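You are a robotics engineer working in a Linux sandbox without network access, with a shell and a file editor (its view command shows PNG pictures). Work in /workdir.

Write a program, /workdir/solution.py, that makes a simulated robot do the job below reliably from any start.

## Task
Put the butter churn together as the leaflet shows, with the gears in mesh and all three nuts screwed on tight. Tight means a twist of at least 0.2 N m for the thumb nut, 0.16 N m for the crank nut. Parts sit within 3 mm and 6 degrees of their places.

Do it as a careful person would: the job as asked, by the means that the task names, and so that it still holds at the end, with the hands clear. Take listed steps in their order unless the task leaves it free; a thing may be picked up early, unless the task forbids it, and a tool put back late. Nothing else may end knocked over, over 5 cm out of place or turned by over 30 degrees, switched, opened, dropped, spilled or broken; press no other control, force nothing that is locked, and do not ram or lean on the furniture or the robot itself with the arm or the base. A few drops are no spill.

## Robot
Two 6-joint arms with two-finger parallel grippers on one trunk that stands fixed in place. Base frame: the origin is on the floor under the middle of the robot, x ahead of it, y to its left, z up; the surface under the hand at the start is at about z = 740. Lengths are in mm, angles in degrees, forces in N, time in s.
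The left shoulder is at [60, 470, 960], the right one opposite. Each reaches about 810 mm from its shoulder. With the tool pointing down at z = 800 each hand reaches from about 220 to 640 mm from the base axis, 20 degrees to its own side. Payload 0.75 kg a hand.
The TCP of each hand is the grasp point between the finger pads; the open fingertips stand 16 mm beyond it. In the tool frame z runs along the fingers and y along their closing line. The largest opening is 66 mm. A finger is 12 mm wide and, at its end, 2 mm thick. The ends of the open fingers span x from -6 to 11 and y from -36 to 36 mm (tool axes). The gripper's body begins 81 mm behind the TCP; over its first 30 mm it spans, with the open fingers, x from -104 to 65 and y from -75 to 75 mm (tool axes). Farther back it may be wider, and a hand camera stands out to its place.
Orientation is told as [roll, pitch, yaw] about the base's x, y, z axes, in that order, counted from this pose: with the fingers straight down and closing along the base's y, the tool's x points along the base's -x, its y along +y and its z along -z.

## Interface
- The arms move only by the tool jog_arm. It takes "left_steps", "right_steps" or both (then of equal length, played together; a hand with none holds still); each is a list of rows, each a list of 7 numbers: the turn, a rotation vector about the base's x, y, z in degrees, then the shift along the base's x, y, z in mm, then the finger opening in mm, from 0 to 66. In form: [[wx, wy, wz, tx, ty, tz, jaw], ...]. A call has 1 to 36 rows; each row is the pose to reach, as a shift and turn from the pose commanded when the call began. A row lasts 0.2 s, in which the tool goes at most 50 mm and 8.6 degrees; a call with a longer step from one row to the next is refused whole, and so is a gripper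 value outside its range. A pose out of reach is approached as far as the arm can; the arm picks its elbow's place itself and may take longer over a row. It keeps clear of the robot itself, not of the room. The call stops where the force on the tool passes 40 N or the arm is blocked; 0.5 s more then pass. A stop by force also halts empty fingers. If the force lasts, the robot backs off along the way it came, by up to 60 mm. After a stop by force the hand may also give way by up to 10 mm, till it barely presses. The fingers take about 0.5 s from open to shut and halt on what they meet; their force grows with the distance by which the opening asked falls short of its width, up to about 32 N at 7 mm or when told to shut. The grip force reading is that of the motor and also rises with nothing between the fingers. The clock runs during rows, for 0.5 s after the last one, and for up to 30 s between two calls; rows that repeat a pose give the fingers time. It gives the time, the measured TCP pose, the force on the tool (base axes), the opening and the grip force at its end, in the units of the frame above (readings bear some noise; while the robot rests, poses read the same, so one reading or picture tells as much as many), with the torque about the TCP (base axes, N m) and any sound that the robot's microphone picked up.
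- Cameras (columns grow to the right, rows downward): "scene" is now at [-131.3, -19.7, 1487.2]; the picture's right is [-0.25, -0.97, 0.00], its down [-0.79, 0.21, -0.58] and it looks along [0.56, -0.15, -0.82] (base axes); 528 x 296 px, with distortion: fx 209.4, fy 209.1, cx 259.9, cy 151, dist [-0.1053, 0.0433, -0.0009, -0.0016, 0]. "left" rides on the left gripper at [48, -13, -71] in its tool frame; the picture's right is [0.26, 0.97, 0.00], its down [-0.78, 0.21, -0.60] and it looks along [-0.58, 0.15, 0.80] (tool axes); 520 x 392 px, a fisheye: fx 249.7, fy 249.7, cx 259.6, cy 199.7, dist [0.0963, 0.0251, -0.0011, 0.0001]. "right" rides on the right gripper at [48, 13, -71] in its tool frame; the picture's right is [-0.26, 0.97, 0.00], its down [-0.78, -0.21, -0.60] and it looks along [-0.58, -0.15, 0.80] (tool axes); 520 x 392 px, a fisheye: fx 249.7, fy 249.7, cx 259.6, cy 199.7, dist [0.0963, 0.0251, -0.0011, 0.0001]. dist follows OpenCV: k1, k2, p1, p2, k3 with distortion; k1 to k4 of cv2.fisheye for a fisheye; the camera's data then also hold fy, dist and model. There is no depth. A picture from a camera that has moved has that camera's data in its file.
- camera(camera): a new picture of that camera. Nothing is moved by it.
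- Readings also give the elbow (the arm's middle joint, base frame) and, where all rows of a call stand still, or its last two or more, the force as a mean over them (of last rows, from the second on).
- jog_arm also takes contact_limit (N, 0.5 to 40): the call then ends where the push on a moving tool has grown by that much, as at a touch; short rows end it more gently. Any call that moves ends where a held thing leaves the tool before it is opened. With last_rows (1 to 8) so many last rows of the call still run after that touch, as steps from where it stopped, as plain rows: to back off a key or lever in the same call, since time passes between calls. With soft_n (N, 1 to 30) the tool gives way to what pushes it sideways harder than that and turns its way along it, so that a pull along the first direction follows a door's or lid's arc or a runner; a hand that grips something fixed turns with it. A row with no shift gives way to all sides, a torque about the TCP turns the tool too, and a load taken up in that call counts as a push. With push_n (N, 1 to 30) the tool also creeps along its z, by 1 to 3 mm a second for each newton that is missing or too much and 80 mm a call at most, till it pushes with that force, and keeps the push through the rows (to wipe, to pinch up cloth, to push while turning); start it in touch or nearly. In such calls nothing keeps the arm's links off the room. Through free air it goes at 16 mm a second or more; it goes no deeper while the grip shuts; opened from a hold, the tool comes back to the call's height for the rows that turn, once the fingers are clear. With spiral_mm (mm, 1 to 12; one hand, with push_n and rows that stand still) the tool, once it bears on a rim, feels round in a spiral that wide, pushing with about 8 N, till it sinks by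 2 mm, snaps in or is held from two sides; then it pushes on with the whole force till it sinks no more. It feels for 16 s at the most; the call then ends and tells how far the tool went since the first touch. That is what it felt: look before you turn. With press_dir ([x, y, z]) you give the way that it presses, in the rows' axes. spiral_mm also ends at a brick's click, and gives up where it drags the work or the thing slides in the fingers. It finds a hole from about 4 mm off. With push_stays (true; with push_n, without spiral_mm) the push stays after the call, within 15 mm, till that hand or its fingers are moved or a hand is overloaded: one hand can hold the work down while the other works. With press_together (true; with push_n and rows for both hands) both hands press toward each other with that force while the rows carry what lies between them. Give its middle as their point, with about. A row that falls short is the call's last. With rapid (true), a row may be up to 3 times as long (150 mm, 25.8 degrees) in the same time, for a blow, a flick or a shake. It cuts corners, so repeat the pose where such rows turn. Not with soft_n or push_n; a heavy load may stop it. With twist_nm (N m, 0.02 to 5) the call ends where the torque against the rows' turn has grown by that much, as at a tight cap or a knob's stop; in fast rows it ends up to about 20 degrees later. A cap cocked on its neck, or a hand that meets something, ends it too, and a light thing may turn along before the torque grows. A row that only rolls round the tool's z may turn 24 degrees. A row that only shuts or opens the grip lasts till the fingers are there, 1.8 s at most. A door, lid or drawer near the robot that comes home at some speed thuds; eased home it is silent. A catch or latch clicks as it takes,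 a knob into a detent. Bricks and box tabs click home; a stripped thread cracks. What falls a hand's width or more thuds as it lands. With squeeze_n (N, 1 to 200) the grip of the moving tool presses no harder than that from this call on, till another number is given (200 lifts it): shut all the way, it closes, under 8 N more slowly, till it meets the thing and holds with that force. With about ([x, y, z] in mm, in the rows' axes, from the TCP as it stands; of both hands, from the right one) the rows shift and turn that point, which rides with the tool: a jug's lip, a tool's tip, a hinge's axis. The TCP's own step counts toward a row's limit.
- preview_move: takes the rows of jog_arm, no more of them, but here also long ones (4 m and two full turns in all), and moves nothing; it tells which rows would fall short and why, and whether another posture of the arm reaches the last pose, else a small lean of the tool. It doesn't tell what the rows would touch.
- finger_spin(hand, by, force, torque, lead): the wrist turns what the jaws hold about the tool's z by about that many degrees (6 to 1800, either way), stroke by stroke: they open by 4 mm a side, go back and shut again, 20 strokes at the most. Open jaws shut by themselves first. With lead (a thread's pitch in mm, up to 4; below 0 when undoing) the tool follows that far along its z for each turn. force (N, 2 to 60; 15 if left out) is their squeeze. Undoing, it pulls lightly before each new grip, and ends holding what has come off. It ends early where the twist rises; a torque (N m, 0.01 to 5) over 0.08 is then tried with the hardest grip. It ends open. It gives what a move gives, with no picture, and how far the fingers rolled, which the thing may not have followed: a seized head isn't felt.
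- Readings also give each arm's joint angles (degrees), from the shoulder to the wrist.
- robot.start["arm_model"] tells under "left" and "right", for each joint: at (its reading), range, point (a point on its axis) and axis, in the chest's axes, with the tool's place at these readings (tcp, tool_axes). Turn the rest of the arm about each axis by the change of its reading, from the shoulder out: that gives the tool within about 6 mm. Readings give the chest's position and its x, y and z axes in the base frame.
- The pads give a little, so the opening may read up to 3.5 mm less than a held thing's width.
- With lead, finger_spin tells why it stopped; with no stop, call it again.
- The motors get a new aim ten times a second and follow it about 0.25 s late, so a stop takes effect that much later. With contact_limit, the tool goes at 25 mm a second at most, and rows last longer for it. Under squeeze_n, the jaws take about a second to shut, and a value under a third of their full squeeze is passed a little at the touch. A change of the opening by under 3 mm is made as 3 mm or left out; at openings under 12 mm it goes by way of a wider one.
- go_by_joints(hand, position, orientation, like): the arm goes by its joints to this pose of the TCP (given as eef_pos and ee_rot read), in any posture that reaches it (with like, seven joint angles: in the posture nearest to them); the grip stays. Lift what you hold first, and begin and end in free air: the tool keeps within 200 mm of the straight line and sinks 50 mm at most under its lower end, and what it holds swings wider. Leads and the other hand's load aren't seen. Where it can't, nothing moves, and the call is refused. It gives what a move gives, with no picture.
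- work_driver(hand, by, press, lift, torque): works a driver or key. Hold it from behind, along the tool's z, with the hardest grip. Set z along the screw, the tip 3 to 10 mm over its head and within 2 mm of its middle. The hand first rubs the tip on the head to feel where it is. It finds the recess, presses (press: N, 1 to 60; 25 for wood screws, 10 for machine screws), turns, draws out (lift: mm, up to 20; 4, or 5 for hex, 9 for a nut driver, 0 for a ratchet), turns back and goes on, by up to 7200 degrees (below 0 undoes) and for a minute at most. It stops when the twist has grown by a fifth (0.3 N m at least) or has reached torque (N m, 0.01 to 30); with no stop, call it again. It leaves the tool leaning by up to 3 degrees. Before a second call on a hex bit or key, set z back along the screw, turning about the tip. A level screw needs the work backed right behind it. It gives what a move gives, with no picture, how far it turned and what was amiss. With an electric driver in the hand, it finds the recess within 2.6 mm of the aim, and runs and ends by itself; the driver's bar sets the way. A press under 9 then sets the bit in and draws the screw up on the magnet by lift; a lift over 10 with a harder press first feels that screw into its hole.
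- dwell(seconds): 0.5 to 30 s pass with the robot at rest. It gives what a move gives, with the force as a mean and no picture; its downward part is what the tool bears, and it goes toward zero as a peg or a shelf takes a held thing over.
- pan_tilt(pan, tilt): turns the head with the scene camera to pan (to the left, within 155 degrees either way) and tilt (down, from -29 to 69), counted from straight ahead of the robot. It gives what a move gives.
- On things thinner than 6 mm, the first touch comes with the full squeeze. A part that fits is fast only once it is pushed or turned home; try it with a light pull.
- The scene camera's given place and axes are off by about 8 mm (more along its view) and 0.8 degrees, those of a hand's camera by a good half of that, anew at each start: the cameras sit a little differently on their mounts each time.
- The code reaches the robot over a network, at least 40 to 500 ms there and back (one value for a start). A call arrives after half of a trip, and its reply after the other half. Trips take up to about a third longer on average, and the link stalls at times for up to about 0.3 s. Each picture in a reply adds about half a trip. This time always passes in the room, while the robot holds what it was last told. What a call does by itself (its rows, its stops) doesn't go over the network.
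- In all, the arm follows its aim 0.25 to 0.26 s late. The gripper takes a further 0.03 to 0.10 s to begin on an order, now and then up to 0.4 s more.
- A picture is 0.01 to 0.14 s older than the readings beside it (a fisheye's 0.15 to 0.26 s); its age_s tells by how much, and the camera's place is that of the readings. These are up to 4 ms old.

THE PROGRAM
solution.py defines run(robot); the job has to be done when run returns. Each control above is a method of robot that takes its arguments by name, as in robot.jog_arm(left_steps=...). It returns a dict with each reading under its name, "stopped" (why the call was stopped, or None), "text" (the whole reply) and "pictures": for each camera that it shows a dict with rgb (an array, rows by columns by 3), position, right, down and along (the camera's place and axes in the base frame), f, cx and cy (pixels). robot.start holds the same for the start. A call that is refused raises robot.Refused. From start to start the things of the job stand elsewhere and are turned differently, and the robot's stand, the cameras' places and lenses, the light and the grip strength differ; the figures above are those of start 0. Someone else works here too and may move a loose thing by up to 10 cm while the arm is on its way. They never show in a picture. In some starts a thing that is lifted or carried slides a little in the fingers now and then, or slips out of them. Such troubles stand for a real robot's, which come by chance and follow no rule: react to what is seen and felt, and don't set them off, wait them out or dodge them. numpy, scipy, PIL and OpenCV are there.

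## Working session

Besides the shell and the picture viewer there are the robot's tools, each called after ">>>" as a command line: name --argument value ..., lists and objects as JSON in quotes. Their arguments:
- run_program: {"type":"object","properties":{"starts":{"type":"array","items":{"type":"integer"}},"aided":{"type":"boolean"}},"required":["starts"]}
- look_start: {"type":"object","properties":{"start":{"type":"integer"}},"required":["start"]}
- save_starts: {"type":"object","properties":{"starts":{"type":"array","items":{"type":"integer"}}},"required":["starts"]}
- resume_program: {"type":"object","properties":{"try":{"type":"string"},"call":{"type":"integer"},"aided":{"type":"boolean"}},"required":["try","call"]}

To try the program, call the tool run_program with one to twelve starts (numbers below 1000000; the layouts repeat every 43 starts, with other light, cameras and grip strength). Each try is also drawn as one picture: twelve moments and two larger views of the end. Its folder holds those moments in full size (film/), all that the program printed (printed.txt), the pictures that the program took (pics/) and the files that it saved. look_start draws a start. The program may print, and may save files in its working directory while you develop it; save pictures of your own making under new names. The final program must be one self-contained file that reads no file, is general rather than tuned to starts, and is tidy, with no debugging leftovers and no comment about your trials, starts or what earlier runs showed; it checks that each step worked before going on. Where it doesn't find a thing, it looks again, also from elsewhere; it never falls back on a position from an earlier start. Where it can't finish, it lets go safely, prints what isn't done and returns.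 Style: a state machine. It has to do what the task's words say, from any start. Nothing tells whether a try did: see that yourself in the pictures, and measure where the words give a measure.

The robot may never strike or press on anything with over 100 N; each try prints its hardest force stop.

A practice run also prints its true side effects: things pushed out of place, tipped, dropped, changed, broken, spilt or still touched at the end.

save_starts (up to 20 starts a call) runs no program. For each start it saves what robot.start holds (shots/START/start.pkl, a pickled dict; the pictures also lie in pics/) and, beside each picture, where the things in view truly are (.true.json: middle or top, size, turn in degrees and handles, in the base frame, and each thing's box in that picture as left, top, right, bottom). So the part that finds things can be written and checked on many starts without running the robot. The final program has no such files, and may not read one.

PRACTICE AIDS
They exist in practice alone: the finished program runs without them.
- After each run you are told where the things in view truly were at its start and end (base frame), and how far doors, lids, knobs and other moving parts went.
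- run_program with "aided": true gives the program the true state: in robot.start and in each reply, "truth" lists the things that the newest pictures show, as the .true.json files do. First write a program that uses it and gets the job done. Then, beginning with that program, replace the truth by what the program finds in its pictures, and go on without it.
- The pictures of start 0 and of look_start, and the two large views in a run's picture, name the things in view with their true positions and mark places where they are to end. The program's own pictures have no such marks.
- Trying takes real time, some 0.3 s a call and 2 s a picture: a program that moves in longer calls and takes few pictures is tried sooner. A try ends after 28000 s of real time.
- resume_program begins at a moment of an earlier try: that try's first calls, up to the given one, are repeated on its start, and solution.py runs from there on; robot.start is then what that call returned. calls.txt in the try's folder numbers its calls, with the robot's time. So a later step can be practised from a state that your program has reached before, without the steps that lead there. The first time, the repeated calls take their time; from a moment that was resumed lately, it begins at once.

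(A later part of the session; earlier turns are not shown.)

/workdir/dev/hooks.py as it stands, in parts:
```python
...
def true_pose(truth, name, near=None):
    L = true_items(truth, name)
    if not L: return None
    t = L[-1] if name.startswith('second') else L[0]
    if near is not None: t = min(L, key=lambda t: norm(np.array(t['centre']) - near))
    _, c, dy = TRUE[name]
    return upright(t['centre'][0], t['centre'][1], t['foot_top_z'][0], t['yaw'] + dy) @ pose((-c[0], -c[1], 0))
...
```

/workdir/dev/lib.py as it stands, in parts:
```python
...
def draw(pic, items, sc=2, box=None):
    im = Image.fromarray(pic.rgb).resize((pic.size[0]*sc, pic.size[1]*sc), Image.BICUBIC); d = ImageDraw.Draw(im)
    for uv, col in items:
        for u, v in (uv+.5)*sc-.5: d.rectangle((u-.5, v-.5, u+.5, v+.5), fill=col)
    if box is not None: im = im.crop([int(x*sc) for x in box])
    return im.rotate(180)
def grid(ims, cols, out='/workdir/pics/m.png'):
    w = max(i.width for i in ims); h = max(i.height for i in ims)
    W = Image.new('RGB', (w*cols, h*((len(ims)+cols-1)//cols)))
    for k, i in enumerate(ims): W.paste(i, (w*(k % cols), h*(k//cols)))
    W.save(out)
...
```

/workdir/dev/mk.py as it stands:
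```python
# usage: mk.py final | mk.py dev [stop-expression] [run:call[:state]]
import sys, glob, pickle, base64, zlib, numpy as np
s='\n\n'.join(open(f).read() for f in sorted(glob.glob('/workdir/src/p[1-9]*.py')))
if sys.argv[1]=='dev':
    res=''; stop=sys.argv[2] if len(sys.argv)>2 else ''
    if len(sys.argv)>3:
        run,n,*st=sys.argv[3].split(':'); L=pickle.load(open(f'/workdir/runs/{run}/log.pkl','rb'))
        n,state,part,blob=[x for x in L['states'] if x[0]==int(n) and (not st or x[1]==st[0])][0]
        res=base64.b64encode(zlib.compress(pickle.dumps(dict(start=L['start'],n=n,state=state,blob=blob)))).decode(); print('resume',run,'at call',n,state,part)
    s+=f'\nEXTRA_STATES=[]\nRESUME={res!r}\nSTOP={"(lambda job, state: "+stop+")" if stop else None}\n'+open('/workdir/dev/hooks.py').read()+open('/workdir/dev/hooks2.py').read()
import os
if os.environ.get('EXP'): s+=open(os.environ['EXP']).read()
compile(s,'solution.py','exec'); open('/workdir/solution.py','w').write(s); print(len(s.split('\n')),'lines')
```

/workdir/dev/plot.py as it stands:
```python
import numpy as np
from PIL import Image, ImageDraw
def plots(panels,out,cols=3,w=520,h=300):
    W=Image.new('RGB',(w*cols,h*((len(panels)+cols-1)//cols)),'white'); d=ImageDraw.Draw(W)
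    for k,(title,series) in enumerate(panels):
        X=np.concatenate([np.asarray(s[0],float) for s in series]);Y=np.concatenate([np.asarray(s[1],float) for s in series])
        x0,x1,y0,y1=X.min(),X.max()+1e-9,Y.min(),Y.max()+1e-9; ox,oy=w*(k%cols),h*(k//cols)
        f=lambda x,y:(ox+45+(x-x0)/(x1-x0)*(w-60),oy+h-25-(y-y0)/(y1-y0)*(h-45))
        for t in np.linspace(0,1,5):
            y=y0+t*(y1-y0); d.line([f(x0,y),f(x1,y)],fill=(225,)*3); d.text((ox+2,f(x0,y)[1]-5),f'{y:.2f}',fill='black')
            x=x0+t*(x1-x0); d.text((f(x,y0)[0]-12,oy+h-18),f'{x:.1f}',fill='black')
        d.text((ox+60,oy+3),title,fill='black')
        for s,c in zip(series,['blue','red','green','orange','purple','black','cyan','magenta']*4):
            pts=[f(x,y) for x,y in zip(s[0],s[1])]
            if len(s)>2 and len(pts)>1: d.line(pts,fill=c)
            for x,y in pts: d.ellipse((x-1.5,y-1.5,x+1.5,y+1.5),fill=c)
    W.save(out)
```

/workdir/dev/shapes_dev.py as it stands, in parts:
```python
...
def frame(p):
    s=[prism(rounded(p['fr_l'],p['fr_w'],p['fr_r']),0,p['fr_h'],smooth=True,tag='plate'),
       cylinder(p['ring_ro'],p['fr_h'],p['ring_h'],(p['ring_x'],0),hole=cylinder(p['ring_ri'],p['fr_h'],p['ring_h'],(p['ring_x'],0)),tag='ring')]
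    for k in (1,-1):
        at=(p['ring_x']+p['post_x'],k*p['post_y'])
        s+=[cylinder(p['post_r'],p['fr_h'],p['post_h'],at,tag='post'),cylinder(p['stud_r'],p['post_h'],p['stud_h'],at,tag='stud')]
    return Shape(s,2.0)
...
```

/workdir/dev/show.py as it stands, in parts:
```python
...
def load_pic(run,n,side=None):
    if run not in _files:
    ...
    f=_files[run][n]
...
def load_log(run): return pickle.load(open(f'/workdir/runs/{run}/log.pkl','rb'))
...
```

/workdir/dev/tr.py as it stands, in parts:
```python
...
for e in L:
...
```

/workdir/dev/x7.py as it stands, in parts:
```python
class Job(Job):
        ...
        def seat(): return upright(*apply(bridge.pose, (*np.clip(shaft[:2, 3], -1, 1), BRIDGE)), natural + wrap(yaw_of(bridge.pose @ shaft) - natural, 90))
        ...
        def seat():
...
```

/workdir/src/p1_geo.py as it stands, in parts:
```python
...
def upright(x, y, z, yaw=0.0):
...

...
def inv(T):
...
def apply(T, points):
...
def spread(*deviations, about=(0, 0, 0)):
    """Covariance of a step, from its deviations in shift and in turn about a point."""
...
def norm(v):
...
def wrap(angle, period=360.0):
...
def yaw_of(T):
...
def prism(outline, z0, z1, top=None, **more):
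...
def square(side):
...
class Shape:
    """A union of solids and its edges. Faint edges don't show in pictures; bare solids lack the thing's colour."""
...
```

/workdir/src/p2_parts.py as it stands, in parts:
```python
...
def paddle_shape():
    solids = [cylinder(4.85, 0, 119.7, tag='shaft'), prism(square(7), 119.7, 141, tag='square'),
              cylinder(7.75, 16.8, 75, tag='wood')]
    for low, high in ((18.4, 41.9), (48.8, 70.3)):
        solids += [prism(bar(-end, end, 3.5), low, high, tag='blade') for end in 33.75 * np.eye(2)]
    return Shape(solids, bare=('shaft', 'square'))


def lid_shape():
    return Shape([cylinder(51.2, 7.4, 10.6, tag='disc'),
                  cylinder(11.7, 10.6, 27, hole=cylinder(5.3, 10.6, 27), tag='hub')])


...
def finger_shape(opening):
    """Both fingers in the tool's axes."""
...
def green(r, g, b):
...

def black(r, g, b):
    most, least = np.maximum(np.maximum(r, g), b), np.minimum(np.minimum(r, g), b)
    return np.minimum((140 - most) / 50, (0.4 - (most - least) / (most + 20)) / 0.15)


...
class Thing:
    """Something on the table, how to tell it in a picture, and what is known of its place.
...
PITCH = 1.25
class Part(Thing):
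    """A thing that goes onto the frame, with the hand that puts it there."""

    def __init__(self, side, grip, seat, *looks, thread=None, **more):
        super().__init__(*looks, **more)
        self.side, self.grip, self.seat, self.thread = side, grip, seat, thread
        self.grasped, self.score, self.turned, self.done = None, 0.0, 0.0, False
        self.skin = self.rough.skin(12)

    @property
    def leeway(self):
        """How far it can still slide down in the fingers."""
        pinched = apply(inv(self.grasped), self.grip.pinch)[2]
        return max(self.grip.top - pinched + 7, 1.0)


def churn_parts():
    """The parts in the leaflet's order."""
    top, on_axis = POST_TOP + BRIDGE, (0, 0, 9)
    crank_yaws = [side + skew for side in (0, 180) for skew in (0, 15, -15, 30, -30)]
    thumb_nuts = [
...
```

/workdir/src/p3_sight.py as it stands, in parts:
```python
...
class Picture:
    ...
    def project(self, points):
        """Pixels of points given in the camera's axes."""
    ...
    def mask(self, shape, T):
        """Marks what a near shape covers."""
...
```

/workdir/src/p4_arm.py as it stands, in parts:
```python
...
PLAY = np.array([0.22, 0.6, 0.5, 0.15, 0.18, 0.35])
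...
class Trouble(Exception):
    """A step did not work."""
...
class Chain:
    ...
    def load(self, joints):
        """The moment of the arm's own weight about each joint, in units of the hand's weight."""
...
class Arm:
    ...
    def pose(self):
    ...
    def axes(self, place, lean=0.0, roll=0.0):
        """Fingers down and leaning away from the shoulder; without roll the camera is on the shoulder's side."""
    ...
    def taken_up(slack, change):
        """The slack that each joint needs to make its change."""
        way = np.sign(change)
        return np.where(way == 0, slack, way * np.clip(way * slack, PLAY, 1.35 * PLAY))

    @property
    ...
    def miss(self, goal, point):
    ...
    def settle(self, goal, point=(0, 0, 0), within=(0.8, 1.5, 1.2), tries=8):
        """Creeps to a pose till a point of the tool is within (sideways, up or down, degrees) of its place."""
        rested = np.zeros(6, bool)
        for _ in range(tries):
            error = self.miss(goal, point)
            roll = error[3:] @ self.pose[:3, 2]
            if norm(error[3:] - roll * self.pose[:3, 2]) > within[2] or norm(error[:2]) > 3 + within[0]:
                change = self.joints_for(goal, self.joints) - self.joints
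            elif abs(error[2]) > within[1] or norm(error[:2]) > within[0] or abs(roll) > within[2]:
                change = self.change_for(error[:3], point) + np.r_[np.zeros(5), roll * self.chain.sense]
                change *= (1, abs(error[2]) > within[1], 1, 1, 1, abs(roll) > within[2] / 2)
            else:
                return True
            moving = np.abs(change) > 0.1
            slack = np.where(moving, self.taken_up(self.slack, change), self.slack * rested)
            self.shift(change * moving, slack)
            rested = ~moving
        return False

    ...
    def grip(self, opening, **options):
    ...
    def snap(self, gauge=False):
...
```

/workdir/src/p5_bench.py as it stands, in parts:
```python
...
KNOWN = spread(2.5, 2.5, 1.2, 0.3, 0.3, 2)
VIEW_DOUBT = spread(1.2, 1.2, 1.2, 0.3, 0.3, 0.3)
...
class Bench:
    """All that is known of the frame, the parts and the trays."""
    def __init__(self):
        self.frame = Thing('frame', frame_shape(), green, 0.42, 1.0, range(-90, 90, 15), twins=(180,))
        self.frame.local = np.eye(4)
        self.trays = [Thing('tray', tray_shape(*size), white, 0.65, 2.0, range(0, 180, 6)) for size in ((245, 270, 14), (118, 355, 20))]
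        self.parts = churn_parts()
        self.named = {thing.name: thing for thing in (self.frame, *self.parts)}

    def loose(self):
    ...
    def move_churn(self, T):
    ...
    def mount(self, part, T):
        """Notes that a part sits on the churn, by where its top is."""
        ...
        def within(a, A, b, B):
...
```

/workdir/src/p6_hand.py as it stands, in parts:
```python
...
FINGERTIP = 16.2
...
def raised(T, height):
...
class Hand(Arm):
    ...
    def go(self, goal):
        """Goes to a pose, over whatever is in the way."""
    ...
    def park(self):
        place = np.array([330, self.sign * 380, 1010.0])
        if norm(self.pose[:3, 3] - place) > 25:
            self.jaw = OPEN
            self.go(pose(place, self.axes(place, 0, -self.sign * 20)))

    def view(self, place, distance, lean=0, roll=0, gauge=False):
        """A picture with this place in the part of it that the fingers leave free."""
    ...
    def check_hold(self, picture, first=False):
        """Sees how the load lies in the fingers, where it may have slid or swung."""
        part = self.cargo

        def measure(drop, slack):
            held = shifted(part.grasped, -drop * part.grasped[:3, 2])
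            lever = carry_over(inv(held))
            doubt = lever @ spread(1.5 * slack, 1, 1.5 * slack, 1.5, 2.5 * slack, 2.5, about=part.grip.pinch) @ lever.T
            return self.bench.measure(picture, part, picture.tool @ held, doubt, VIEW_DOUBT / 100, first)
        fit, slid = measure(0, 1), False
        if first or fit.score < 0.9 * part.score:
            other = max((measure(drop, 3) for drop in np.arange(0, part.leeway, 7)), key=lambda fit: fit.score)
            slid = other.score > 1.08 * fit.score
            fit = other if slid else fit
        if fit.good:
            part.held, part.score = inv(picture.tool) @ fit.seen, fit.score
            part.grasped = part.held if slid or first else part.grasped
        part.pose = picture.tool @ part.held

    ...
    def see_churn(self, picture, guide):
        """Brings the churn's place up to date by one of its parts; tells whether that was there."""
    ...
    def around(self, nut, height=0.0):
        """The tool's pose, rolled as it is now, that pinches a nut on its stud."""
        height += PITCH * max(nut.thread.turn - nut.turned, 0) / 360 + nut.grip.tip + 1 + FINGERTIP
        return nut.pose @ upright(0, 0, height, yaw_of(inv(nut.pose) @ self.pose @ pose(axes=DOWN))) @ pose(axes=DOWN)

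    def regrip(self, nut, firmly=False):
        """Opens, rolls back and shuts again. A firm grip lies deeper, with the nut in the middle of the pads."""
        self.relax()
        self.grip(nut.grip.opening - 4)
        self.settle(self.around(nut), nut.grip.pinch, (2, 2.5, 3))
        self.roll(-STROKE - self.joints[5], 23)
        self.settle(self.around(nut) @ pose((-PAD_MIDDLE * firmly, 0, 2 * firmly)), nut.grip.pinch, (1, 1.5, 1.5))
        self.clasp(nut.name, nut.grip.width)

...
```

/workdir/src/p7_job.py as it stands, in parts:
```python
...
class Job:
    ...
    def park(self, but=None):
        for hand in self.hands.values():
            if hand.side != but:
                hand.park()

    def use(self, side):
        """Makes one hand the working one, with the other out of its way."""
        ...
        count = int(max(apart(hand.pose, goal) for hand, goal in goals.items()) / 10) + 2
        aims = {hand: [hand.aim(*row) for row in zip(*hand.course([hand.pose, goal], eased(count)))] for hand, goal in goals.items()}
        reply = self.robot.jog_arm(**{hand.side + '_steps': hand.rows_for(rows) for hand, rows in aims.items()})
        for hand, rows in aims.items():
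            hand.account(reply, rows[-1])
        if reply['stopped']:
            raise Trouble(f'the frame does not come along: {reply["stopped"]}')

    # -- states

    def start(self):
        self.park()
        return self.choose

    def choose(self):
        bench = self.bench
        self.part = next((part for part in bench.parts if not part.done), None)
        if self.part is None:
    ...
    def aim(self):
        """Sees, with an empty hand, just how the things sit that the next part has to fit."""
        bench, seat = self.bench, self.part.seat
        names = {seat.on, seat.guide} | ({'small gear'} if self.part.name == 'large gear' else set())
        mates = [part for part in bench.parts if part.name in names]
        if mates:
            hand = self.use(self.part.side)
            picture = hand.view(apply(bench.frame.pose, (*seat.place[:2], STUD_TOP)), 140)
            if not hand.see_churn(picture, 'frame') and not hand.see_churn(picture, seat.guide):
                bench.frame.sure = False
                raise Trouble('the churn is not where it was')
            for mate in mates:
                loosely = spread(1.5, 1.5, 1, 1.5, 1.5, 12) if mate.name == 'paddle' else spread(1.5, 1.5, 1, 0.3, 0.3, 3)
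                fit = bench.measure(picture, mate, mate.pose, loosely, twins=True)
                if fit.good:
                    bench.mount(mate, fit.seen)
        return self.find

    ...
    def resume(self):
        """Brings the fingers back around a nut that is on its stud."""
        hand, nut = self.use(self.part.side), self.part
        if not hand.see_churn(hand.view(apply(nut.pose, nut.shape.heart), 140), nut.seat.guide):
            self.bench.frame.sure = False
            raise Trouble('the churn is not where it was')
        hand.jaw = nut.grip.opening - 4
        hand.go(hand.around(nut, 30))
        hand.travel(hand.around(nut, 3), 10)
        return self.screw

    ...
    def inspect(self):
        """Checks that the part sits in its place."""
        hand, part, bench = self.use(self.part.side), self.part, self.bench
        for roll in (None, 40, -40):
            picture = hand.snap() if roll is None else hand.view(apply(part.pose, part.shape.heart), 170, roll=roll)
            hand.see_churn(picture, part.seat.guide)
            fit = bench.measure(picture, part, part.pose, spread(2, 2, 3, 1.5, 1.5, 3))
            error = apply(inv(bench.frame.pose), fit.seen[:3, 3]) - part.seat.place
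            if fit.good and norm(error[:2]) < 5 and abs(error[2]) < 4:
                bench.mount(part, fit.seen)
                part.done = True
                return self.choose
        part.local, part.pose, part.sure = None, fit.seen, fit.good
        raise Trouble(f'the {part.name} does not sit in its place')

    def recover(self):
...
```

```bash
cd /workdir/dev; python3 cq.py 028_start8 443 464; echo; python3 cq.py 028_start8 523 553;  python3 tr.py 028_start8 532 552 "xx" | cut -c1-190
```

```text
443 27 dq [ -0.41  -0.05   0.49   0.96  -0.51 305.72] slack [-0.34  1.25 -1.4  -0.12  2.25 -0.3 ] 905.5
444 2 dq [-0.18 -0.13  0.24  0.49 -0.24 -0.02] slack [-0.13  0.65 -1.83  0.36  2.15 -0.62] 905.5
445 3 dq [-0.05 -0.04  0.37  0.24 -0.65 -0.29] slack [-0.08  0.7  -2.2   0.12  2.8  -0.33] 904.0
446 2 dq [ 0.01 -0.12  0.2   0.67 -0.13  0.03] slack [-0.32 -0.4  -1.79  0.17  2.45 -0.68] 904.2
447 2 dq [ 0.05 -0.24  0.08 -0.07 -0.19  0.05] slack [-0.36 -0.48 -1.87 -0.05  2.46 -0.73] 906.1
448 2 dq [-0.06 -0.08  0.15 -0.02 -0.29 -0.07] slack [-0.3   0.6  -2.02 -0.16  2.66 -0.66] 906.1
449 2 dq [ 0.01  0.07 -0.12 -0.04  0.15  0.02] slack [-0.31  0.54 -1.89  0.04  2.37 -0.68] 906.1
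450 2 dq [-0.01 -0.02  0.05  0.   -0.02 -0.01] slack [-0.31  0.56 -1.94  0.02  2.51 -0.67] 906.1
451 2 dq [-0.01  0.01 -0.03 -0.    0.01 -0.01] slack [-0.3   0.55 -1.91  0.03  2.45 -0.66] 906.1
452 2 dq [0. 0. 0. 0. 0. 0.] slack [-0.3   0.55 -1.91  0.06  2.48 -0.66] 906.1
453 2 dq [-0.01 -0.02  0.05  0.   -0.02 -0.01] slack [-0.29  0.58 -1.95  0.06  2.5  -0.66] 906.1
454 15 dq [  -0.01    1.2    -0.78   -0.75    0.78 -315.01] slack [-0.28 -0.6  -1.21  0.77  1.73 -0.95] 898.6
455 2 dq [ 0.03 -0.57 -0.1   0.22  0.68  0.03] slack [-0.34 -0.73 -1.49  0.94  1.69 -0.68] 904.6
456 3 dq [ 0.38 -0.51  0.89 -1.   -1.49  0.64] slack [-0.14 -0.75 -0.91  0.69  1.83 -0.53] 904.7
457 2 dq [ 0.03 -0.1   0.03 -0.01  0.29  0.03] slack [-0.34 -0.55 -1.62  0.56  2.11 -0.68] 905.5
458 2 dq [-0.01 -0.03  0.   -0.    0.03 -0.  ] slack [-0.33 -0.54 -1.62  0.45  1.88 -0.67] 905.8
459 2 dq [ 0.01  0.02 -0.07  0.    0.05  0.01] slack [-0.34 -0.56 -1.55  0.46  1.82 -0.68] 906.0
460 2 dq [-0.04 -0.06  0.1  -0.23 -0.05 -0.12] slack [-0.3  -0.45 -1.65  0.67  1.87 -0.56] 906.1
461 2 dq [-0.01 -0.05 -0.01  0.22  0.07 -0.03] slack [-0.29 -0.46 -1.64  0.89  1.8  -0.54] 906.6
462 2 dq [ 0.01  0.04 -0.15  0.    0.11  0.01] slack [-0.3  -0.49 -1.5   0.85  1.48 -0.55] 907.0
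463 3 dq [ 0.03 -0.09  0.15 -0.17 -0.2   0.14] slack [-0.33 -0.4  -1.64  1.02  1.68 -0.69] 907.1
464 20 dq [ -0.52  -0.09   0.31   1.39  -0.34 302.12] slack [ 0.19 -0.33 -1.92 -0.33  2.02  0.18] 906.4

523 20 dq [ -0.44  -0.07   0.25   1.08  -0.3  301.44] slack [ 0.12 -0.45 -1.48 -0.14  1.95  0.01] 902.2
524 2 dq [-0.2  -0.04  0.06  0.5  -0.04 -0.06] slack [-0.11  0.56 -1.65  0.34  1.95 -0.59] 902.3
525 3 dq [-0.01  0.02 -0.02  0.43 -0.42 -0.38] slack [-0.1   0.54 -1.63 -0.08  2.37 -0.21] 902.3
526 15 dq [   0.44    1.35   -0.75   -1.07    0.66 -301.91] slack [-0.53 -0.78 -0.91  0.95  1.72 -1.14] 893.2
527 2 dq [ 0.05 -0.71  0.1  -0.44  0.35 -0.2 ] slack [-0.36 -0.61 -1.69  0.7   2.16 -0.44] 899.4
528 2 dq [-0.01  0.   -0.11 -0.02  0.34 -0.01] slack [-0.34 -0.67 -1.58  0.59  1.57 -0.44] 900.0
529 2 dq [-0.02 -0.19  0.01  0.02 -0.81 -0.03] slack [-0.32 -0.41 -1.59  0.83  2.19 -0.41] 901.7
530 2 dq [-0.01 -0.1   0.18  0.05  0.56 -0.01] slack [-0.31  0.62 -1.77  0.78  2.11 -0.39] 901.8
531 3 dq [0. 0. 0. 0. 0. 0.] slack [-0.31  0.62 -1.77  0.78  2.11 -0.39] 901.8
532 12 dq [ -0.41   1.94  -3.51   1.     3.1  169.2 ] slack [ 0.09 -1.3   1.73 -0.19 -0.9   0.29] 901.6
533 4 dq [-0.25  1.01 -1.85  0.67  1.73 -0.3 ] slack [-0.06 -0.48  0.26  0.17  0.18 -0.35] 901.7
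534 3 dq [-0.03  0.14 -0.49  0.69  0.72  0.01] slack [-0.03 -0.62  0.75 -0.51 -0.55 -0.35] 903.1
535 6 dq [ 0.45 -2.03  4.64 -1.47 -4.48  0.61] slack [ 0.3  -2.02  1.42 -0.53 -0.67 -0.05] 898.0
536 4 dq [-0.01  0.02 -2.25  0.69  2.59  0.06] slack [-0.3  -0.78  0.67 -0.36 -0.69 -0.7 ] 909.7
537 3 dq [ 0.    2.69 -0.67  0.2   2.24 -0.07] slack [-0.3  -0.84  1.33 -0.54 -1.1  -0.63] 888.2
538 5 dq [-0.01 -2.18  2.08 -0.49 -4.09 -0.01] slack [ 0.26 -2.54  2.26 -0.93 -1.41 -0.03] 897.4
539 4 dq [ 0.   -0.07 -2.38  0.43  2.56 -0.  ] slack [-0.31 -0.75  0.79 -0.44 -0.66 -0.65] 910.6
540 4 dq [ 0.03 -0.08  2.67 -0.47 -2.9   0.02] slack [ 0.23 -2.4   1.97 -0.88 -1.08 -0.05] 897.3
541 4 dq [-0.02 -0.06 -1.88  0.17  2.32 -0.03] slack [-0.29 -0.77  0.29 -0.21 -0.41 -0.61] 907.8
542 3 dq [-0.06  2.28 -1.06  0.49  2.05 -0.12] slack [-0.24 -0.62  1.34 -0.65 -0.87 -0.5 ] 892.0
543 9 dq [   3.04   -1.27    2.56    0.05   -1.29 -168.99] slack [-3.26  0.64 -1.22 -0.74  0.33 -1.54] 891.1
544 6 dq [ 0.02 -3.17  5.49 -0.87 -5.92 -1.97] slack [-3.13 -0.68 -1.65 -0.76  0.71 -1.51] 892.1
545 2 dq [-0.04  0.01 -0.05 -0.14 -0.   -0.23] slack [-3.09 -0.89 -2.59 -0.62  0.72 -1.29] 892.3
546 2 dq [-0.02  0.01 -0.11 -0.13  0.04 -0.  ] slack [-3.07 -0.91 -2.66 -0.49  0.68 -1.28] 892.7
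547 2 dq [-0.02 -0.09  0.07 -0.04 -0.07 -0.02] slack [-3.05 -0.81 -2.73 -0.45  0.75 -1.27] 893.2
548 2 dq [-0.02 -0.03 -0.01 -0.03 -0.06  0.08] slack [-3.03 -0.78 -2.73 -0.42  0.81 -1.35] 893.5
549 2 dq [-0.06  0.04 -0.1  -0.    0.06 -0.06] slack [-2.97 -0.83 -2.63 -0.42  0.75 -1.29] 893.6
550 2 dq [-0.02 -0.05  0.04 -0.04 -0.09 -0.02] slack [-2.94 -0.78 -2.67 -0.38  0.84 -1.27] 893.8
551 2 dq [-0.06  0.03 -0.12  0.    0.09  0.04] slack [-2.88 -0.81 -2.55 -0.38  0.76 -1.31] 894.1
552 3 dq [-0.84 -0.09  0.05 -0.42 -0.44 -0.5 ] slack [-2.04 -0.73 -2.59  0.03  1.2  -0.81] 894.6
532 jog 12 [0 0 0 0] [327.8, 7.6, 901.6] 26.5 []  
533 jog 4 [1 1 0 0] [327.9, 7.7, 901.7] 26.5 []  
534 jog 3 [ 0  0  0 40] [325.7, 8.1, 903.1] 39.5 []  
535 jog 6 [-3  0  5 40] [326.1, 7.2, 898.0] 39.5 []  
536 jog 4 [ 3  0  4 40] [324.0, 8.2, 909.7] 39.5 []  
537 jog 3 [ -4  -7 -25  40] [319.4, 1.6, 888.2] 39.5 []  
538 jog 5 [ 2  7 21 40] [325.2, 8.0, 897.4] 39.5 []  
539 jog 4 [ 3  0  4 40] [324.1, 9.1, 910.6] 39.5 []  
540 jog 4 [-3  0 -4 40] [325.2, 8.2, 897.3] 39.5 []  
541 jog 4 [ 3  1  4 40] [324.5, 7.9, 907.8] 39.5 []  
542 jog 3 [ -4  -6 -23  40] [320.8, 3.8, 892.0] 39.5 []  
543 jog 9 [ 0  0  0 40] [293.1, 13.0, 891.1] 39.0 []  
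544 jog 6 [ 3  2 16 40] [296.4, 13.0, 892.1] 39.0 []  
545 jog 2 [ 2  3  7 40] [297.3, 12.8, 892.3] 39.0 []  
546 jog 2 [ 0  1  1 40] [298.0, 12.8, 892.7] 39.0 []  
547 jog 2 [ 0  0  0 40] [298.3, 12.7, 893.2] 39.0 []  
548 jog 2 [ 0  0  0 40] [298.7, 12.8, 893.5] 39.2 []  
549 jog 2 [ 0  0  0 40] [299.3, 12.7, 893.6] 39.2 []  
550 jog 2 [ 0  0  0 40] [299.7, 12.7, 893.8] 39.2 []  
551 jog 2 [ 0  0  0 40] [300.3, 12.6, 894.1] 39.2 []  
552 jog 3 [0 0 0 0] [309.3, 9.6, 894.6] 0.0 []  
```

```bash
cd /workdir/dev; python3 - <<'E'
from lib import *
from plot import plots
R=pickle.load(open('cq.pkl','rb'))
P=[]
for s in (8,10,3,4,5,11):
    o=R[s,'right']; n=[x['n'] for x in o]
    P.append((f'{s} s4 (blue) s2 (red)',[(n,np.clip([x['s'][4] for x in o],-3,3),1),(n,np.clip([x['s'][2] for x in o],-3,3),1)]))
o=[x for k,v in R.items() for x in v if x['open']>30]
P.append(('s4 vs q2',[([x['q'][2] for x in o],np.clip([x['s'][4] for x in o],-3,3))]))
P.append(('s4 vs s2, q2<60',[(np.clip([x['s'][2] for x in o if x['q'][2]<60],-3,3),np.clip([x['s'][4] for x in o if x['q'][2]<60],-3,3))]))
plots(P,'/workdir/pics/m.png',cols=2,w=760,h=260)
E
python3 cq.py 028_start8 415 443
```

```text
416 26 dq [ 24.55  -8.85   2.94  -3.66   4.38 -70.42] slack [-0.24 -1.77 -0.07  0.75 -0.14 -1.32] 866.6
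417 26 dq [ 20.09   7.04 -26.58   3.09  15.45 -77.54] slack [-0.02  0.81 -1.85  0.77  1.7  -1.14] 938.9
418 4 dq [ 0.28  0.44  0.09 -0.07 -0.48 -0.21] slack [-0.21  1.18 -1.91  1.05  2.18 -1.08] 934.3
420 5 dq [-0.03  4.56 -7.95  0.39  9.23  0.5 ] slack [-0.61  1.27 -2.72  0.99  2.35 -0.34] 932.4
421 3 dq [ 0.03  0.13  0.25 -0.33 -1.11  0.03] slack [-0.34  0.39 -1.97  0.77  2.33 -0.67] 929.8
422 2 dq [-0.01  0.03 -0.27  0.01  0.83 -0.01] slack [-0.33 -0.59 -1.71  0.84  1.71 -0.67] 931.0
423 2 dq [ 0.01 -0.08 -0.36 -0.02  0.21  0.01] slack [-0.34 -0.58 -1.35  0.86  1.25 -0.68] 933.6
425 4 dq [ 0.04  0.42  2.46 -0.   -2.88 -0.18] slack [-0.43  0.84 -0.95  0.94  1.58 -0.93] 916.7
426 2 dq [-0.03  0.82 -0.09 -0.3  -0.07 -0.02] slack [-0.28  0.6  -1.5   0.85  1.58 -0.63] 909.4
427 2 dq [ 0.14  0.06 -0.16  0.07 -0.18  0.04] slack [-0.42 -0.61 -1.34  1.15  2.09 -0.67] 909.6
428 2 dq [-0.02 -0.04  0.07 -0.46  0.37 -0.1 ] slack [-0.41 -0.69 -1.41  0.96  2.04 -0.57] 909.7
429 3 dq [-0.01 -0.85  1.61  0.63 -1.49  0.56] slack [-0.71 -0.48 -1.61  1.15  2.1  -0.71] 909.4
431 6 dq [ 0.04  0.24 -0.12 -0.35 -0.49 -0.03] slack [-0.75  1.53 -1.49  0.73  1.81 -0.68] 907.7
433 11 dq [ 0.04  0.19 -0.37 -0.12  0.37  0.05] slack [-0.79  1.34 -1.12  0.74  1.69 -0.73] 907.8
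435 11 dq [ 0.04 -0.12  0.25 -0.14 -0.17  0.05] slack [-0.84  1.46 -1.38  0.78  2.12 -0.78] 907.6
437 11 dq [-0.19 -0.25  0.37 -0.05  0.73 -0.  ] slack [-0.64  1.7  -1.75  0.74  1.69 -0.78] 908.1
439 11 dq [ 0.06  0.24 -0.33  0.36 -0.85 -0.06] slack [-0.7   1.46 -1.42  0.72  1.96 -0.73] 907.4
441 11 dq [ 0.05  0.25 -0.47 -0.2   0.47 -0.04] slack [-0.75  1.21 -0.95  0.8   1.76 -0.69] 907.5
443 27 dq [ -0.41  -0.05   0.49   0.96  -0.51 305.72] slack [-0.34  1.25 -1.4  -0.12  2.25 -0.3 ] 905.5
```

View /workdir/pics/m.png

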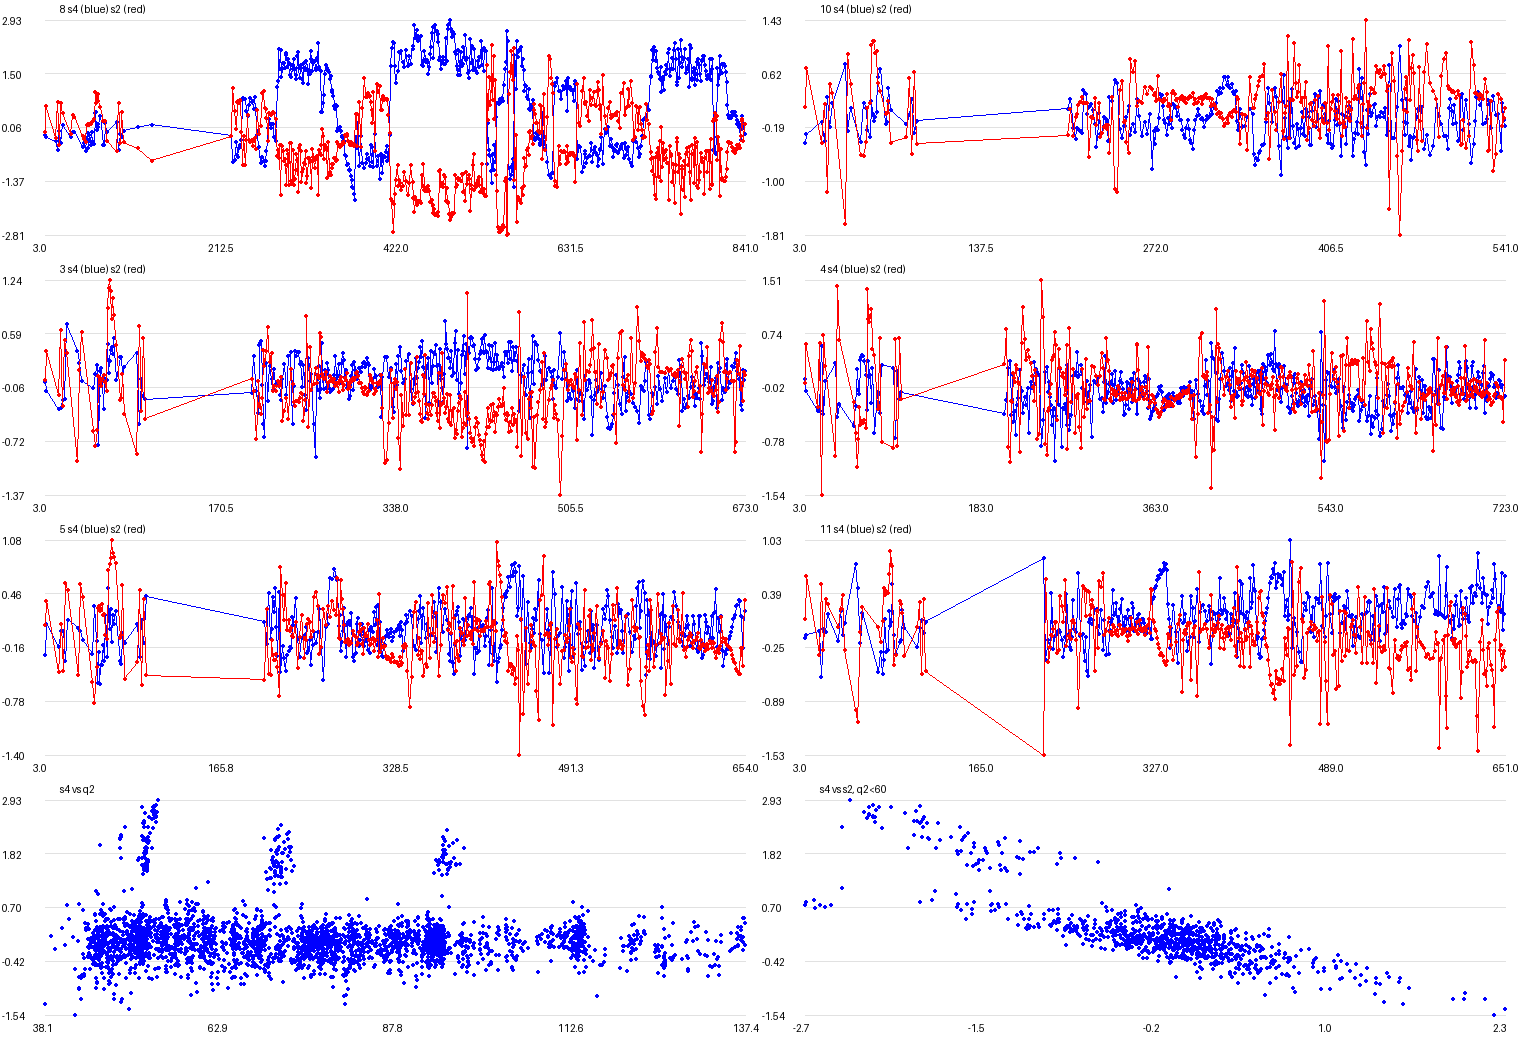

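```bash
cd /workdir/dev; rm -f ../pics/m.png; cat > t_sq.py <<'E'
from show import *
import re
def load_bench(L,n):
    st=[x for x in L['states'] if x[0]<=n][-1]; d=pickle.loads(st[3]); b=Bench()
    for t,v in zip([b.frame,*b.trays,*b.parts],d['things']): t.__dict__.update(v)
    return b
def pic_of(run,L,n):
    s={s['n']:s for s in L['shots']}[n]; p=load_pic(run,n); p.mask(finger_shape(round(s['opening'],1)),inv(s['mount'])); p.camera,p.tool=s['camera'],s['tool']; return p,s
if __name__=='__main__':
  ims=[]
  for s in (0,3,4,5,6,8,9,10,11,12):
    run=f'028_start{s}'; L=load_log(run); n0=[x[0] for x in L['states'] if x[1]=='aim' and x[2]=='small gear'][0]
    n=[x['n'] for x in L['shots'] if x['n']>n0][0]; p,sh=pic_of(run,L,n); b=load_bench(L,n0)
    uv=p.project(apply(inv(p.camera)@b.frame.pose,[(0,0,150)]))[0]
    ims.append(draw(p,[],5,(*(uv-32),*(uv+32))))
  grid(ims,5)
E
python3 t_sq.py
```

```text
(no output)
```

View /workdir/pics/m.png

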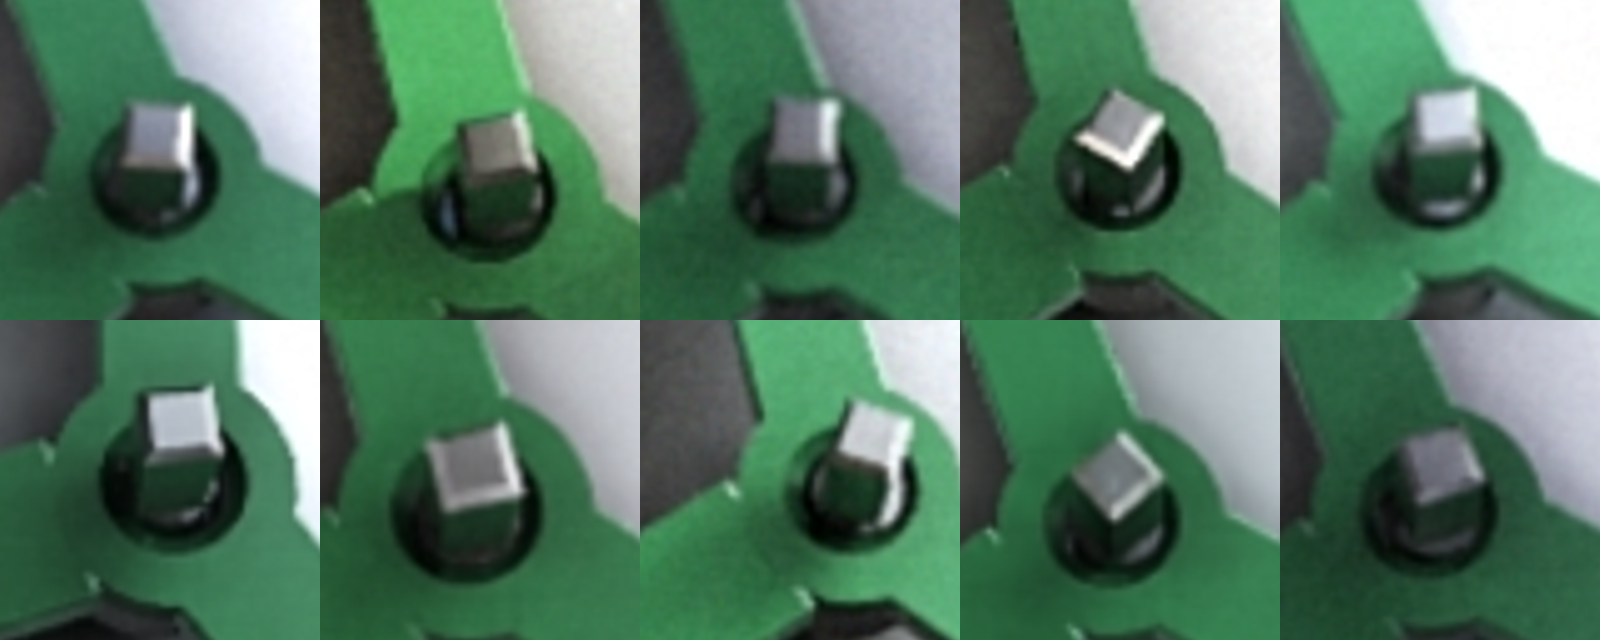

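```bash
cd /workdir/dev; cat > t_sq2.py <<'E'
from t_sq import *
exec(open('hooks.py').read())
def grey(r,g,b): return np.minimum(1.6-green(r,g,b)*1.0,(np.minimum(r,b)-35)/25)
def bore(side,z): return Shape([prism(square(side),z-0.6,z,tag='end')],0.4)
V={'a':(bore(7,140.3),grey),'b':(bore(6.6,140.5),grey),'c':(Shape([prism(square(7),139.7,141,top=square(5.2),tag='end')],0.4),grey)}
res={k:[] for k in V}
for run in [f'028_start{s}' for s in (0,3,4,5,6,8,9,10,11,12)]+['027_start15','026_start1']:
    try: L=load_log(run)
    except Exception: continue
    for n0 in [x[0] for x in L['states'] if x[1]=='aim' and x[2]=='small gear'][:2]:
        n=[x['n'] for x in L['shots'] if x['n']>n0][0]; p,sh=pic_of(run,L,n); b=load_bench(L,n0)
        br,pd=b.named['bridge'],b.named['paddle']
        f=b.measure(p,br,br.pose,KNOWN); b.move_churn(f.seen@inv(br.local))
        tb=true_pose(sh['truth'],'bridge'); tp=true_pose(sh['truth'],'paddle')
        line=f"{run[4:]} prior {wrap(yaw_of(inv(f.seen)@pd.pose)-yaw_of(inv(tb)@tp),90):5.1f} true {np.round((inv(tb)@tp)[:2,3],1)}"
        for k,(shape,col) in V.items():
            t=Thing('end',shape,col,0.5,1); pd.sure=False
            ex=f.seen@upright(0,0,18-133,yaw_of(inv(f.seen)@pd.pose))
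            g=b.measure(p,t,ex,spread(1.2,1.2,0.3,0.05,0.05,8),VIEW_DOUBT/100)
            rel=inv(f.seen)@g.seen; e=wrap(yaw_of(rel)-yaw_of(inv(tb)@tp),90); res[k].append(e)
            line+=f" | {k} {g.support:.2f} {g.score:.1f} {np.round(apply(rel,(0,0,141))[:2],1)} {e:5.1f}"
        print(line)
for k in V: print(k,np.mean(res[k]),np.std(res[k]))
E
python3 t_sq2.py
```

```text
start0 prior   0.6 true [-0.9 -0.2] | a 0.88 2.7 [-0.2 -0.9]   2.0 | b 0.97 2.7 [-0.3 -1.1]   1.4 | c 0.70 2.0 [-0.5 -0.4]  -2.1
start0 prior  -2.1 true [-1.   0.8] | a 0.91 2.8 [-0.6 -0.2]   1.7 | b 0.99 2.8 [-0.7 -0.5]   1.0 | c 0.72 1.9 [-1.   0.2]  -0.7
start3 prior  -0.6 true [ 1.2 -0.3] | a 0.69 1.9 [1.2 0.5]  -3.2 | b 0.75 2.1 [1.4 0.1]  -2.7 | c 0.87 2.0 [ 0.6 -0.4]  -3.3
start4 prior  -0.7 true [1.  0.2] | a 0.98 2.8 [ 1.1 -0.9]  -1.1 | b 0.95 2.7 [ 1.  -1.1]  -1.1 | c 0.62 1.8 [ 0.9 -0.6]   1.9
start5 prior  -0.4 true [ 0.3 -1.6] | a 0.96 2.9 [ 0.1 -1.1]  -1.3 | b 0.98 2.8 [ 0.1 -1.3]  -2.6 | c 0.81 2.3 [ 0.2 -0.8]  -0.3
start6 prior  -0.5 true [-1.  -0.8] | a 0.58 2.3 [-0.3 -0.6]   0.3 | b 0.88 2.6 [-0.1 -1. ]  -0.3 | c 0.67 1.9 [-0.4 -0.6]   2.3
start6 prior  -0.6 true [-1.   0.2] | a 0.67 2.5 [-0.1 -0.4]   1.3 | b 0.90 2.7 [-0.2 -0.7]   0.8 | c 0.70 1.9 [ 0.1 -0.7]   4.7
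start8 prior  -0.3 true [-0.6  0.9] | a 0.54 2.2 [0.4 0.5]   1.8 | b 0.82 2.3 [0.2 1.3]  -0.9 | c 0.77 2.1 [-0.7  0.4]  -0.9
start9 prior   0.5 true [ 0.2 -0.6] | a 0.91 2.8 [-0.3 -0.9]  -0.3 | b 0.94 2.7 [-0.8 -0.8]   1.0 | c 0.84 2.3 [-0.2 -0.7]   0.5
start10 prior   1.8 true [ 0.3 -1.4] | a 0.73 2.0 [ 1.9 -0.3]   0.3 | b 0.81 2.3 [ 1.6 -0.4]   1.2 | c 0.74 2.0 [ 0.5 -0.3]  -0.3
start10 prior  -2.5 true [ 0.3 -1.4] | a 0.67 1.9 [ 1.9 -0.2]  -0.8 | b 0.74 2.2 [ 1.6 -0.4]   1.0 | c 0.76 2.0 [ 0.4 -0.4]   0.4
start11 prior   1.6 true [ 1.  -0.2] | a 0.97 2.9 [ 0.8 -0.9]   0.4 | b 0.85 2.7 [ 0.4 -1. ]   1.9 | c 0.80 2.2 [ 0.7 -0.6]   1.0
start12 prior  -0.6 true [ 1.  -0.4] | a 0.70 2.6 [ 0.8 -0.6]  -0.1 | b 0.93 2.8 [ 1.  -0.9]  -2.7 | c 0.69 2.0 [ 0.6 -0.4]  -3.4
start1 prior   1.0 true [-0.9 -0.1] | a 0.96 2.8 [-0.7 -0.1]  -1.1 | b 0.89 2.6 [-1.  -0.3]  -1.4 | c 0.77 2.0 [-0.4  0.2]  -1.4
a -0.005218354712226362 1.3932406681396456
b -0.24801399216041023 1.597269016939465
c -0.1134456800916911 2.1117036423015687
```

```bash
cd /workdir; cp -r src dev/src_v2; python3 - <<'E'
import re
def sub(f,a,b,n=1):
    s=open(f).read(); assert s.count(a)>=1,(f,a); open(f,'w').write(s.replace(a,b) if n==0 else s.replace(a,b,n))
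P2,P4,P5,P6,P7=['src/'+x for x in ('p2_parts.py','p4_arm.py','p5_bench.py','p6_hand.py','p7_job.py')]
sub(P2,"prism(square(7), 119.7, 141, tag='square')","prism(square(7), 119.7, 140.3, tag='square')")
sub(P2,"def lid_shape():","""def paddle_end_shape():
    return Shape([prism(square(7), 139.7, 140.3, tag='end')], 0.4)


def lid_shape():""")
sub(P2,"def black(r, g, b):","""def grey(r, g, b):
    return np.minimum(1.6 - green(r, g, b), (np.minimum(r, b) - 35) / 25)


def black(r, g, b):""")
sub(P5,"        self.parts = churn_parts()\n","        self.parts = churn_parts()\n        self.paddle_end = Thing('paddle end', paddle_end_shape(), grey, 0.45, 1.5, range(0, 90, 15))\n")
sub(P7,"""                loosely = spread(1.5, 1.5, 1, 1.5, 1.5, 12) if mate.name == 'paddle' else spread(1.5, 1.5, 1, 0.3, 0.3, 3)
                fit = bench.measure(picture, mate, mate.pose, loosely, twins=True)
""","""                if mate.name != 'paddle':
                    fit = bench.measure(picture, mate, mate.pose, spread(1.5, 1.5, 1, 0.3, 0.3, 3), twins=True)
                elif bench.named['bridge'].done:
                    fit = bench.measure(picture, bench.paddle_end, mate.pose, spread(1.5, 1.5, 0.5, 0.05, 0.05, 6), VIEW_DOUBT / 100)
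                else:
                    fit = bench.measure(picture, mate, mate.pose, spread(1.5, 1.5, 1, 1.5, 1.5, 12))
""")
sub(P7,"            if not hand.see_churn(picture, 'frame') and not hand.see_churn(picture, seat.guide):","            if not any([hand.see_churn(picture, guide) for guide in dict.fromkeys(('frame', seat.guide))]):")
# hold check
sub(P6,"""            other = max((measure(drop, 3) for drop in np.arange(0, part.leeway, 7)), key=lambda fit: fit.score)
            slid = other.score > 1.08 * fit.score
            fit = other if slid else fit
""","""            for other in (measure(drop, 3) for drop in np.arange(0, part.leeway, 7)):
                if other.score > (1.0 if slid else 1.08) * fit.score and part.could_hang(inv(picture.tool) @ other.seen):
                    fit, slid = other, True
""")
sub(P2,"""        return max(self.grip.top - pinched + 7, 1.0)
""","""        return max(self.grip.top - pinched + 7, 1.0)

    def could_hang(self, held):
        \"\"\"Whether it can have slid to this pose in the tool without falling out.\"\"\"
        slide = apply(inv(held), self.grip.pinch) - apply(inv(self.grasped), self.grip.pinch)
        return norm(slide[:2]) < 7 and -7 < slide[2] < self.leeway + 2
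""")
# settle
sub(P4,"""        for _ in range(tries):
            error = self.miss(goal, point)
            roll = error[3:] @ self.pose[:3, 2]
            if norm(error[3:] - roll * self.pose[:3, 2]) > within[2] or norm(error[:2]) > 3 + within[0]:
""","""        for attempt in range(tries):
            error = self.miss(goal, point)
            roll = error[3:] @ self.pose[:3, 2]
            if norm(error[3:] - roll * self.pose[:3, 2]) > within[2] * (1 + (attempt > 1)) or norm(error[:2]) > 3 + within[0]:
""")
sub(P4,"""        \"\"\"The slack that each joint needs to make its change.\"\"\"
        way = np.sign(change)
        return np.where(way == 0, slack, way * np.clip(way * slack, PLAY, 1.35 * PLAY))
""","""        \"\"\"The slack that each joint needs to make its change; the shoulder may need more to lift the arm.\"\"\"
        way = np.sign(change)
        most = PLAY * np.where(way * (0, 1, 0, 0, 0, 0) < 0, 2.5, 1.35)
        return np.where(way == 0, slack, way * np.clip(way * slack, PLAY, most))
""")
sub(P6,"""            self.go(pose(place, self.axes(place, 0, -self.sign * 20)))
""","""            self.go(pose(place, self.axes(place, 0, -self.sign * 20)))
        self.sure = False
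""")
sub(P6,"""        self.settle(self.around(nut), nut.grip.pinch, (2, 2.5, 3))
        self.roll(""","""        self.settle(self.around(nut), nut.grip.pinch, (2, 2.5, 3))
        if norm(self.miss(self.around(nut), nut.grip.pinch)[:3]) > 5:
            raise Trouble(f'the fingers do not stay around the {nut.name}')
        self.roll(""")
sub(P7,"""        for hand in self.hands.values():
            if hand.dropped:
""","""        for hand in self.hands.values():
            hand.sure = False
            if hand.dropped:
""")
sub(P7,"""        hand, nut = self.use(self.part.side), self.part
        if not hand.see_churn(hand.view(apply(nut.pose, nut.shape.heart), 140), nut.seat.guide):
            self.bench.frame.sure = False
            raise Trouble('the churn is not where it was')
""","""        hand, nut = self.use(self.part.side), self.part
        if not hand.see_churn(hand.view(apply(nut.pose, nut.shape.heart), 140), nut.seat.guide):
            self.bench.frame.sure = False
            raise Trouble('the churn is not where it was')
        self.behold(nut, nut.still_to_go)
""")
sub(P7,"""        hand, part, bench = self.use(self.part.side), self.part, self.bench
        for roll in (None, 40, -40):
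            picture = hand.snap() if roll is None else hand.view(apply(part.pose, part.shape.heart), 170, roll=roll)
            hand.see_churn(picture, part.seat.guide)
            fit = bench.measure(picture, part, part.pose, spread(2, 2, 3, 1.5, 1.5, 3))
            error = apply(inv(bench.frame.pose), fit.seen[:3, 3]) - part.seat.place
            if fit.good and norm(error[:2]) < 5 and abs(error[2]) < 4:
                bench.mount(part, fit.seen)
                part.done = True
                return self.choose
        part.local, part.pose, part.sure = None, fit.seen, fit.good
        raise Trouble(f'the {part.name} does not sit in its place')
""","""        self.behold(self.part)
        self.part.done = True
        return self.choose
""")
sub(P7,"""    # -- states
""","""    def behold(self, part, height=0.0):
        \"\"\"Makes sure by sight that a part is on the churn, so high above its seat.\"\"\"
        hand, bench = self.use(part.side), self.bench
        for roll in (None, 40, -40):
            picture = hand.snap() if roll is None else hand.view(apply(part.pose, part.shape.heart), 170, roll=roll)
            hand.see_churn(picture, part.seat.guide)
            fit = bench.measure(picture, part, raised(part.pose, height), spread(2, 2, 3, 1.5, 1.5, 3))
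            error = apply(inv(bench.frame.pose), fit.seen[:3, 3]) - part.seat.place
            if fit.good and norm(error[:2]) < 5 and abs(error[2] - height) < 4:
                return bench.mount(part, fit.seen)
        part.local, part.pose, part.sure = None, fit.seen, fit.good
        raise Trouble(f'the {part.name} does not sit in its place')

    # -- states
""")
sub(P6,"height += PITCH * max(nut.thread.turn - nut.turned, 0) / 360 + nut.grip.tip + 1 + FINGERTIP","height += nut.still_to_go + nut.grip.tip + 1 + FINGERTIP")
sub(P2,"    def could_hang(self, held):","""    @property
    def still_to_go(self):
        \"\"\"How far a nut has yet to go down its thread.\"\"\"
        return PITCH * max(self.thread.turn - self.turned, 0) / 360

    def could_hang(self, held):""")
E
cd dev; python3 mk.py dev "job.setbacks[job.part]>=4"
```

```text
2095 lines
```

```bash
cd /workdir; cat > dev/ed.py <<'E'
def sub(f,a,b,n=1):
    s=open(f).read(); assert s.count(a)>=1,(f,a); assert n==0 or s.count(a)==1,('many',f,a); open(f,'w').write(s.replace(a,b))
P1,P2,P3,P4,P5,P6,P7=['/workdir/src/'+x for x in ('p1_geo.py','p2_parts.py','p3_sight.py','p4_arm.py','p5_bench.py','p6_hand.py','p7_job.py')]
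E
cd dev; python3 - <<'E'
from ed import *
sub(P7,"            if not any([hand.see_churn(picture, guide) for guide in dict.fromkeys(('frame', seat.guide))]):","            if not hand.see_churn(picture, 'frame') and not hand.see_churn(picture, seat.guide):")
E
python3 mk.py dev "job.setbacks[job.part]>=4"
```

```text
2095 lines
```

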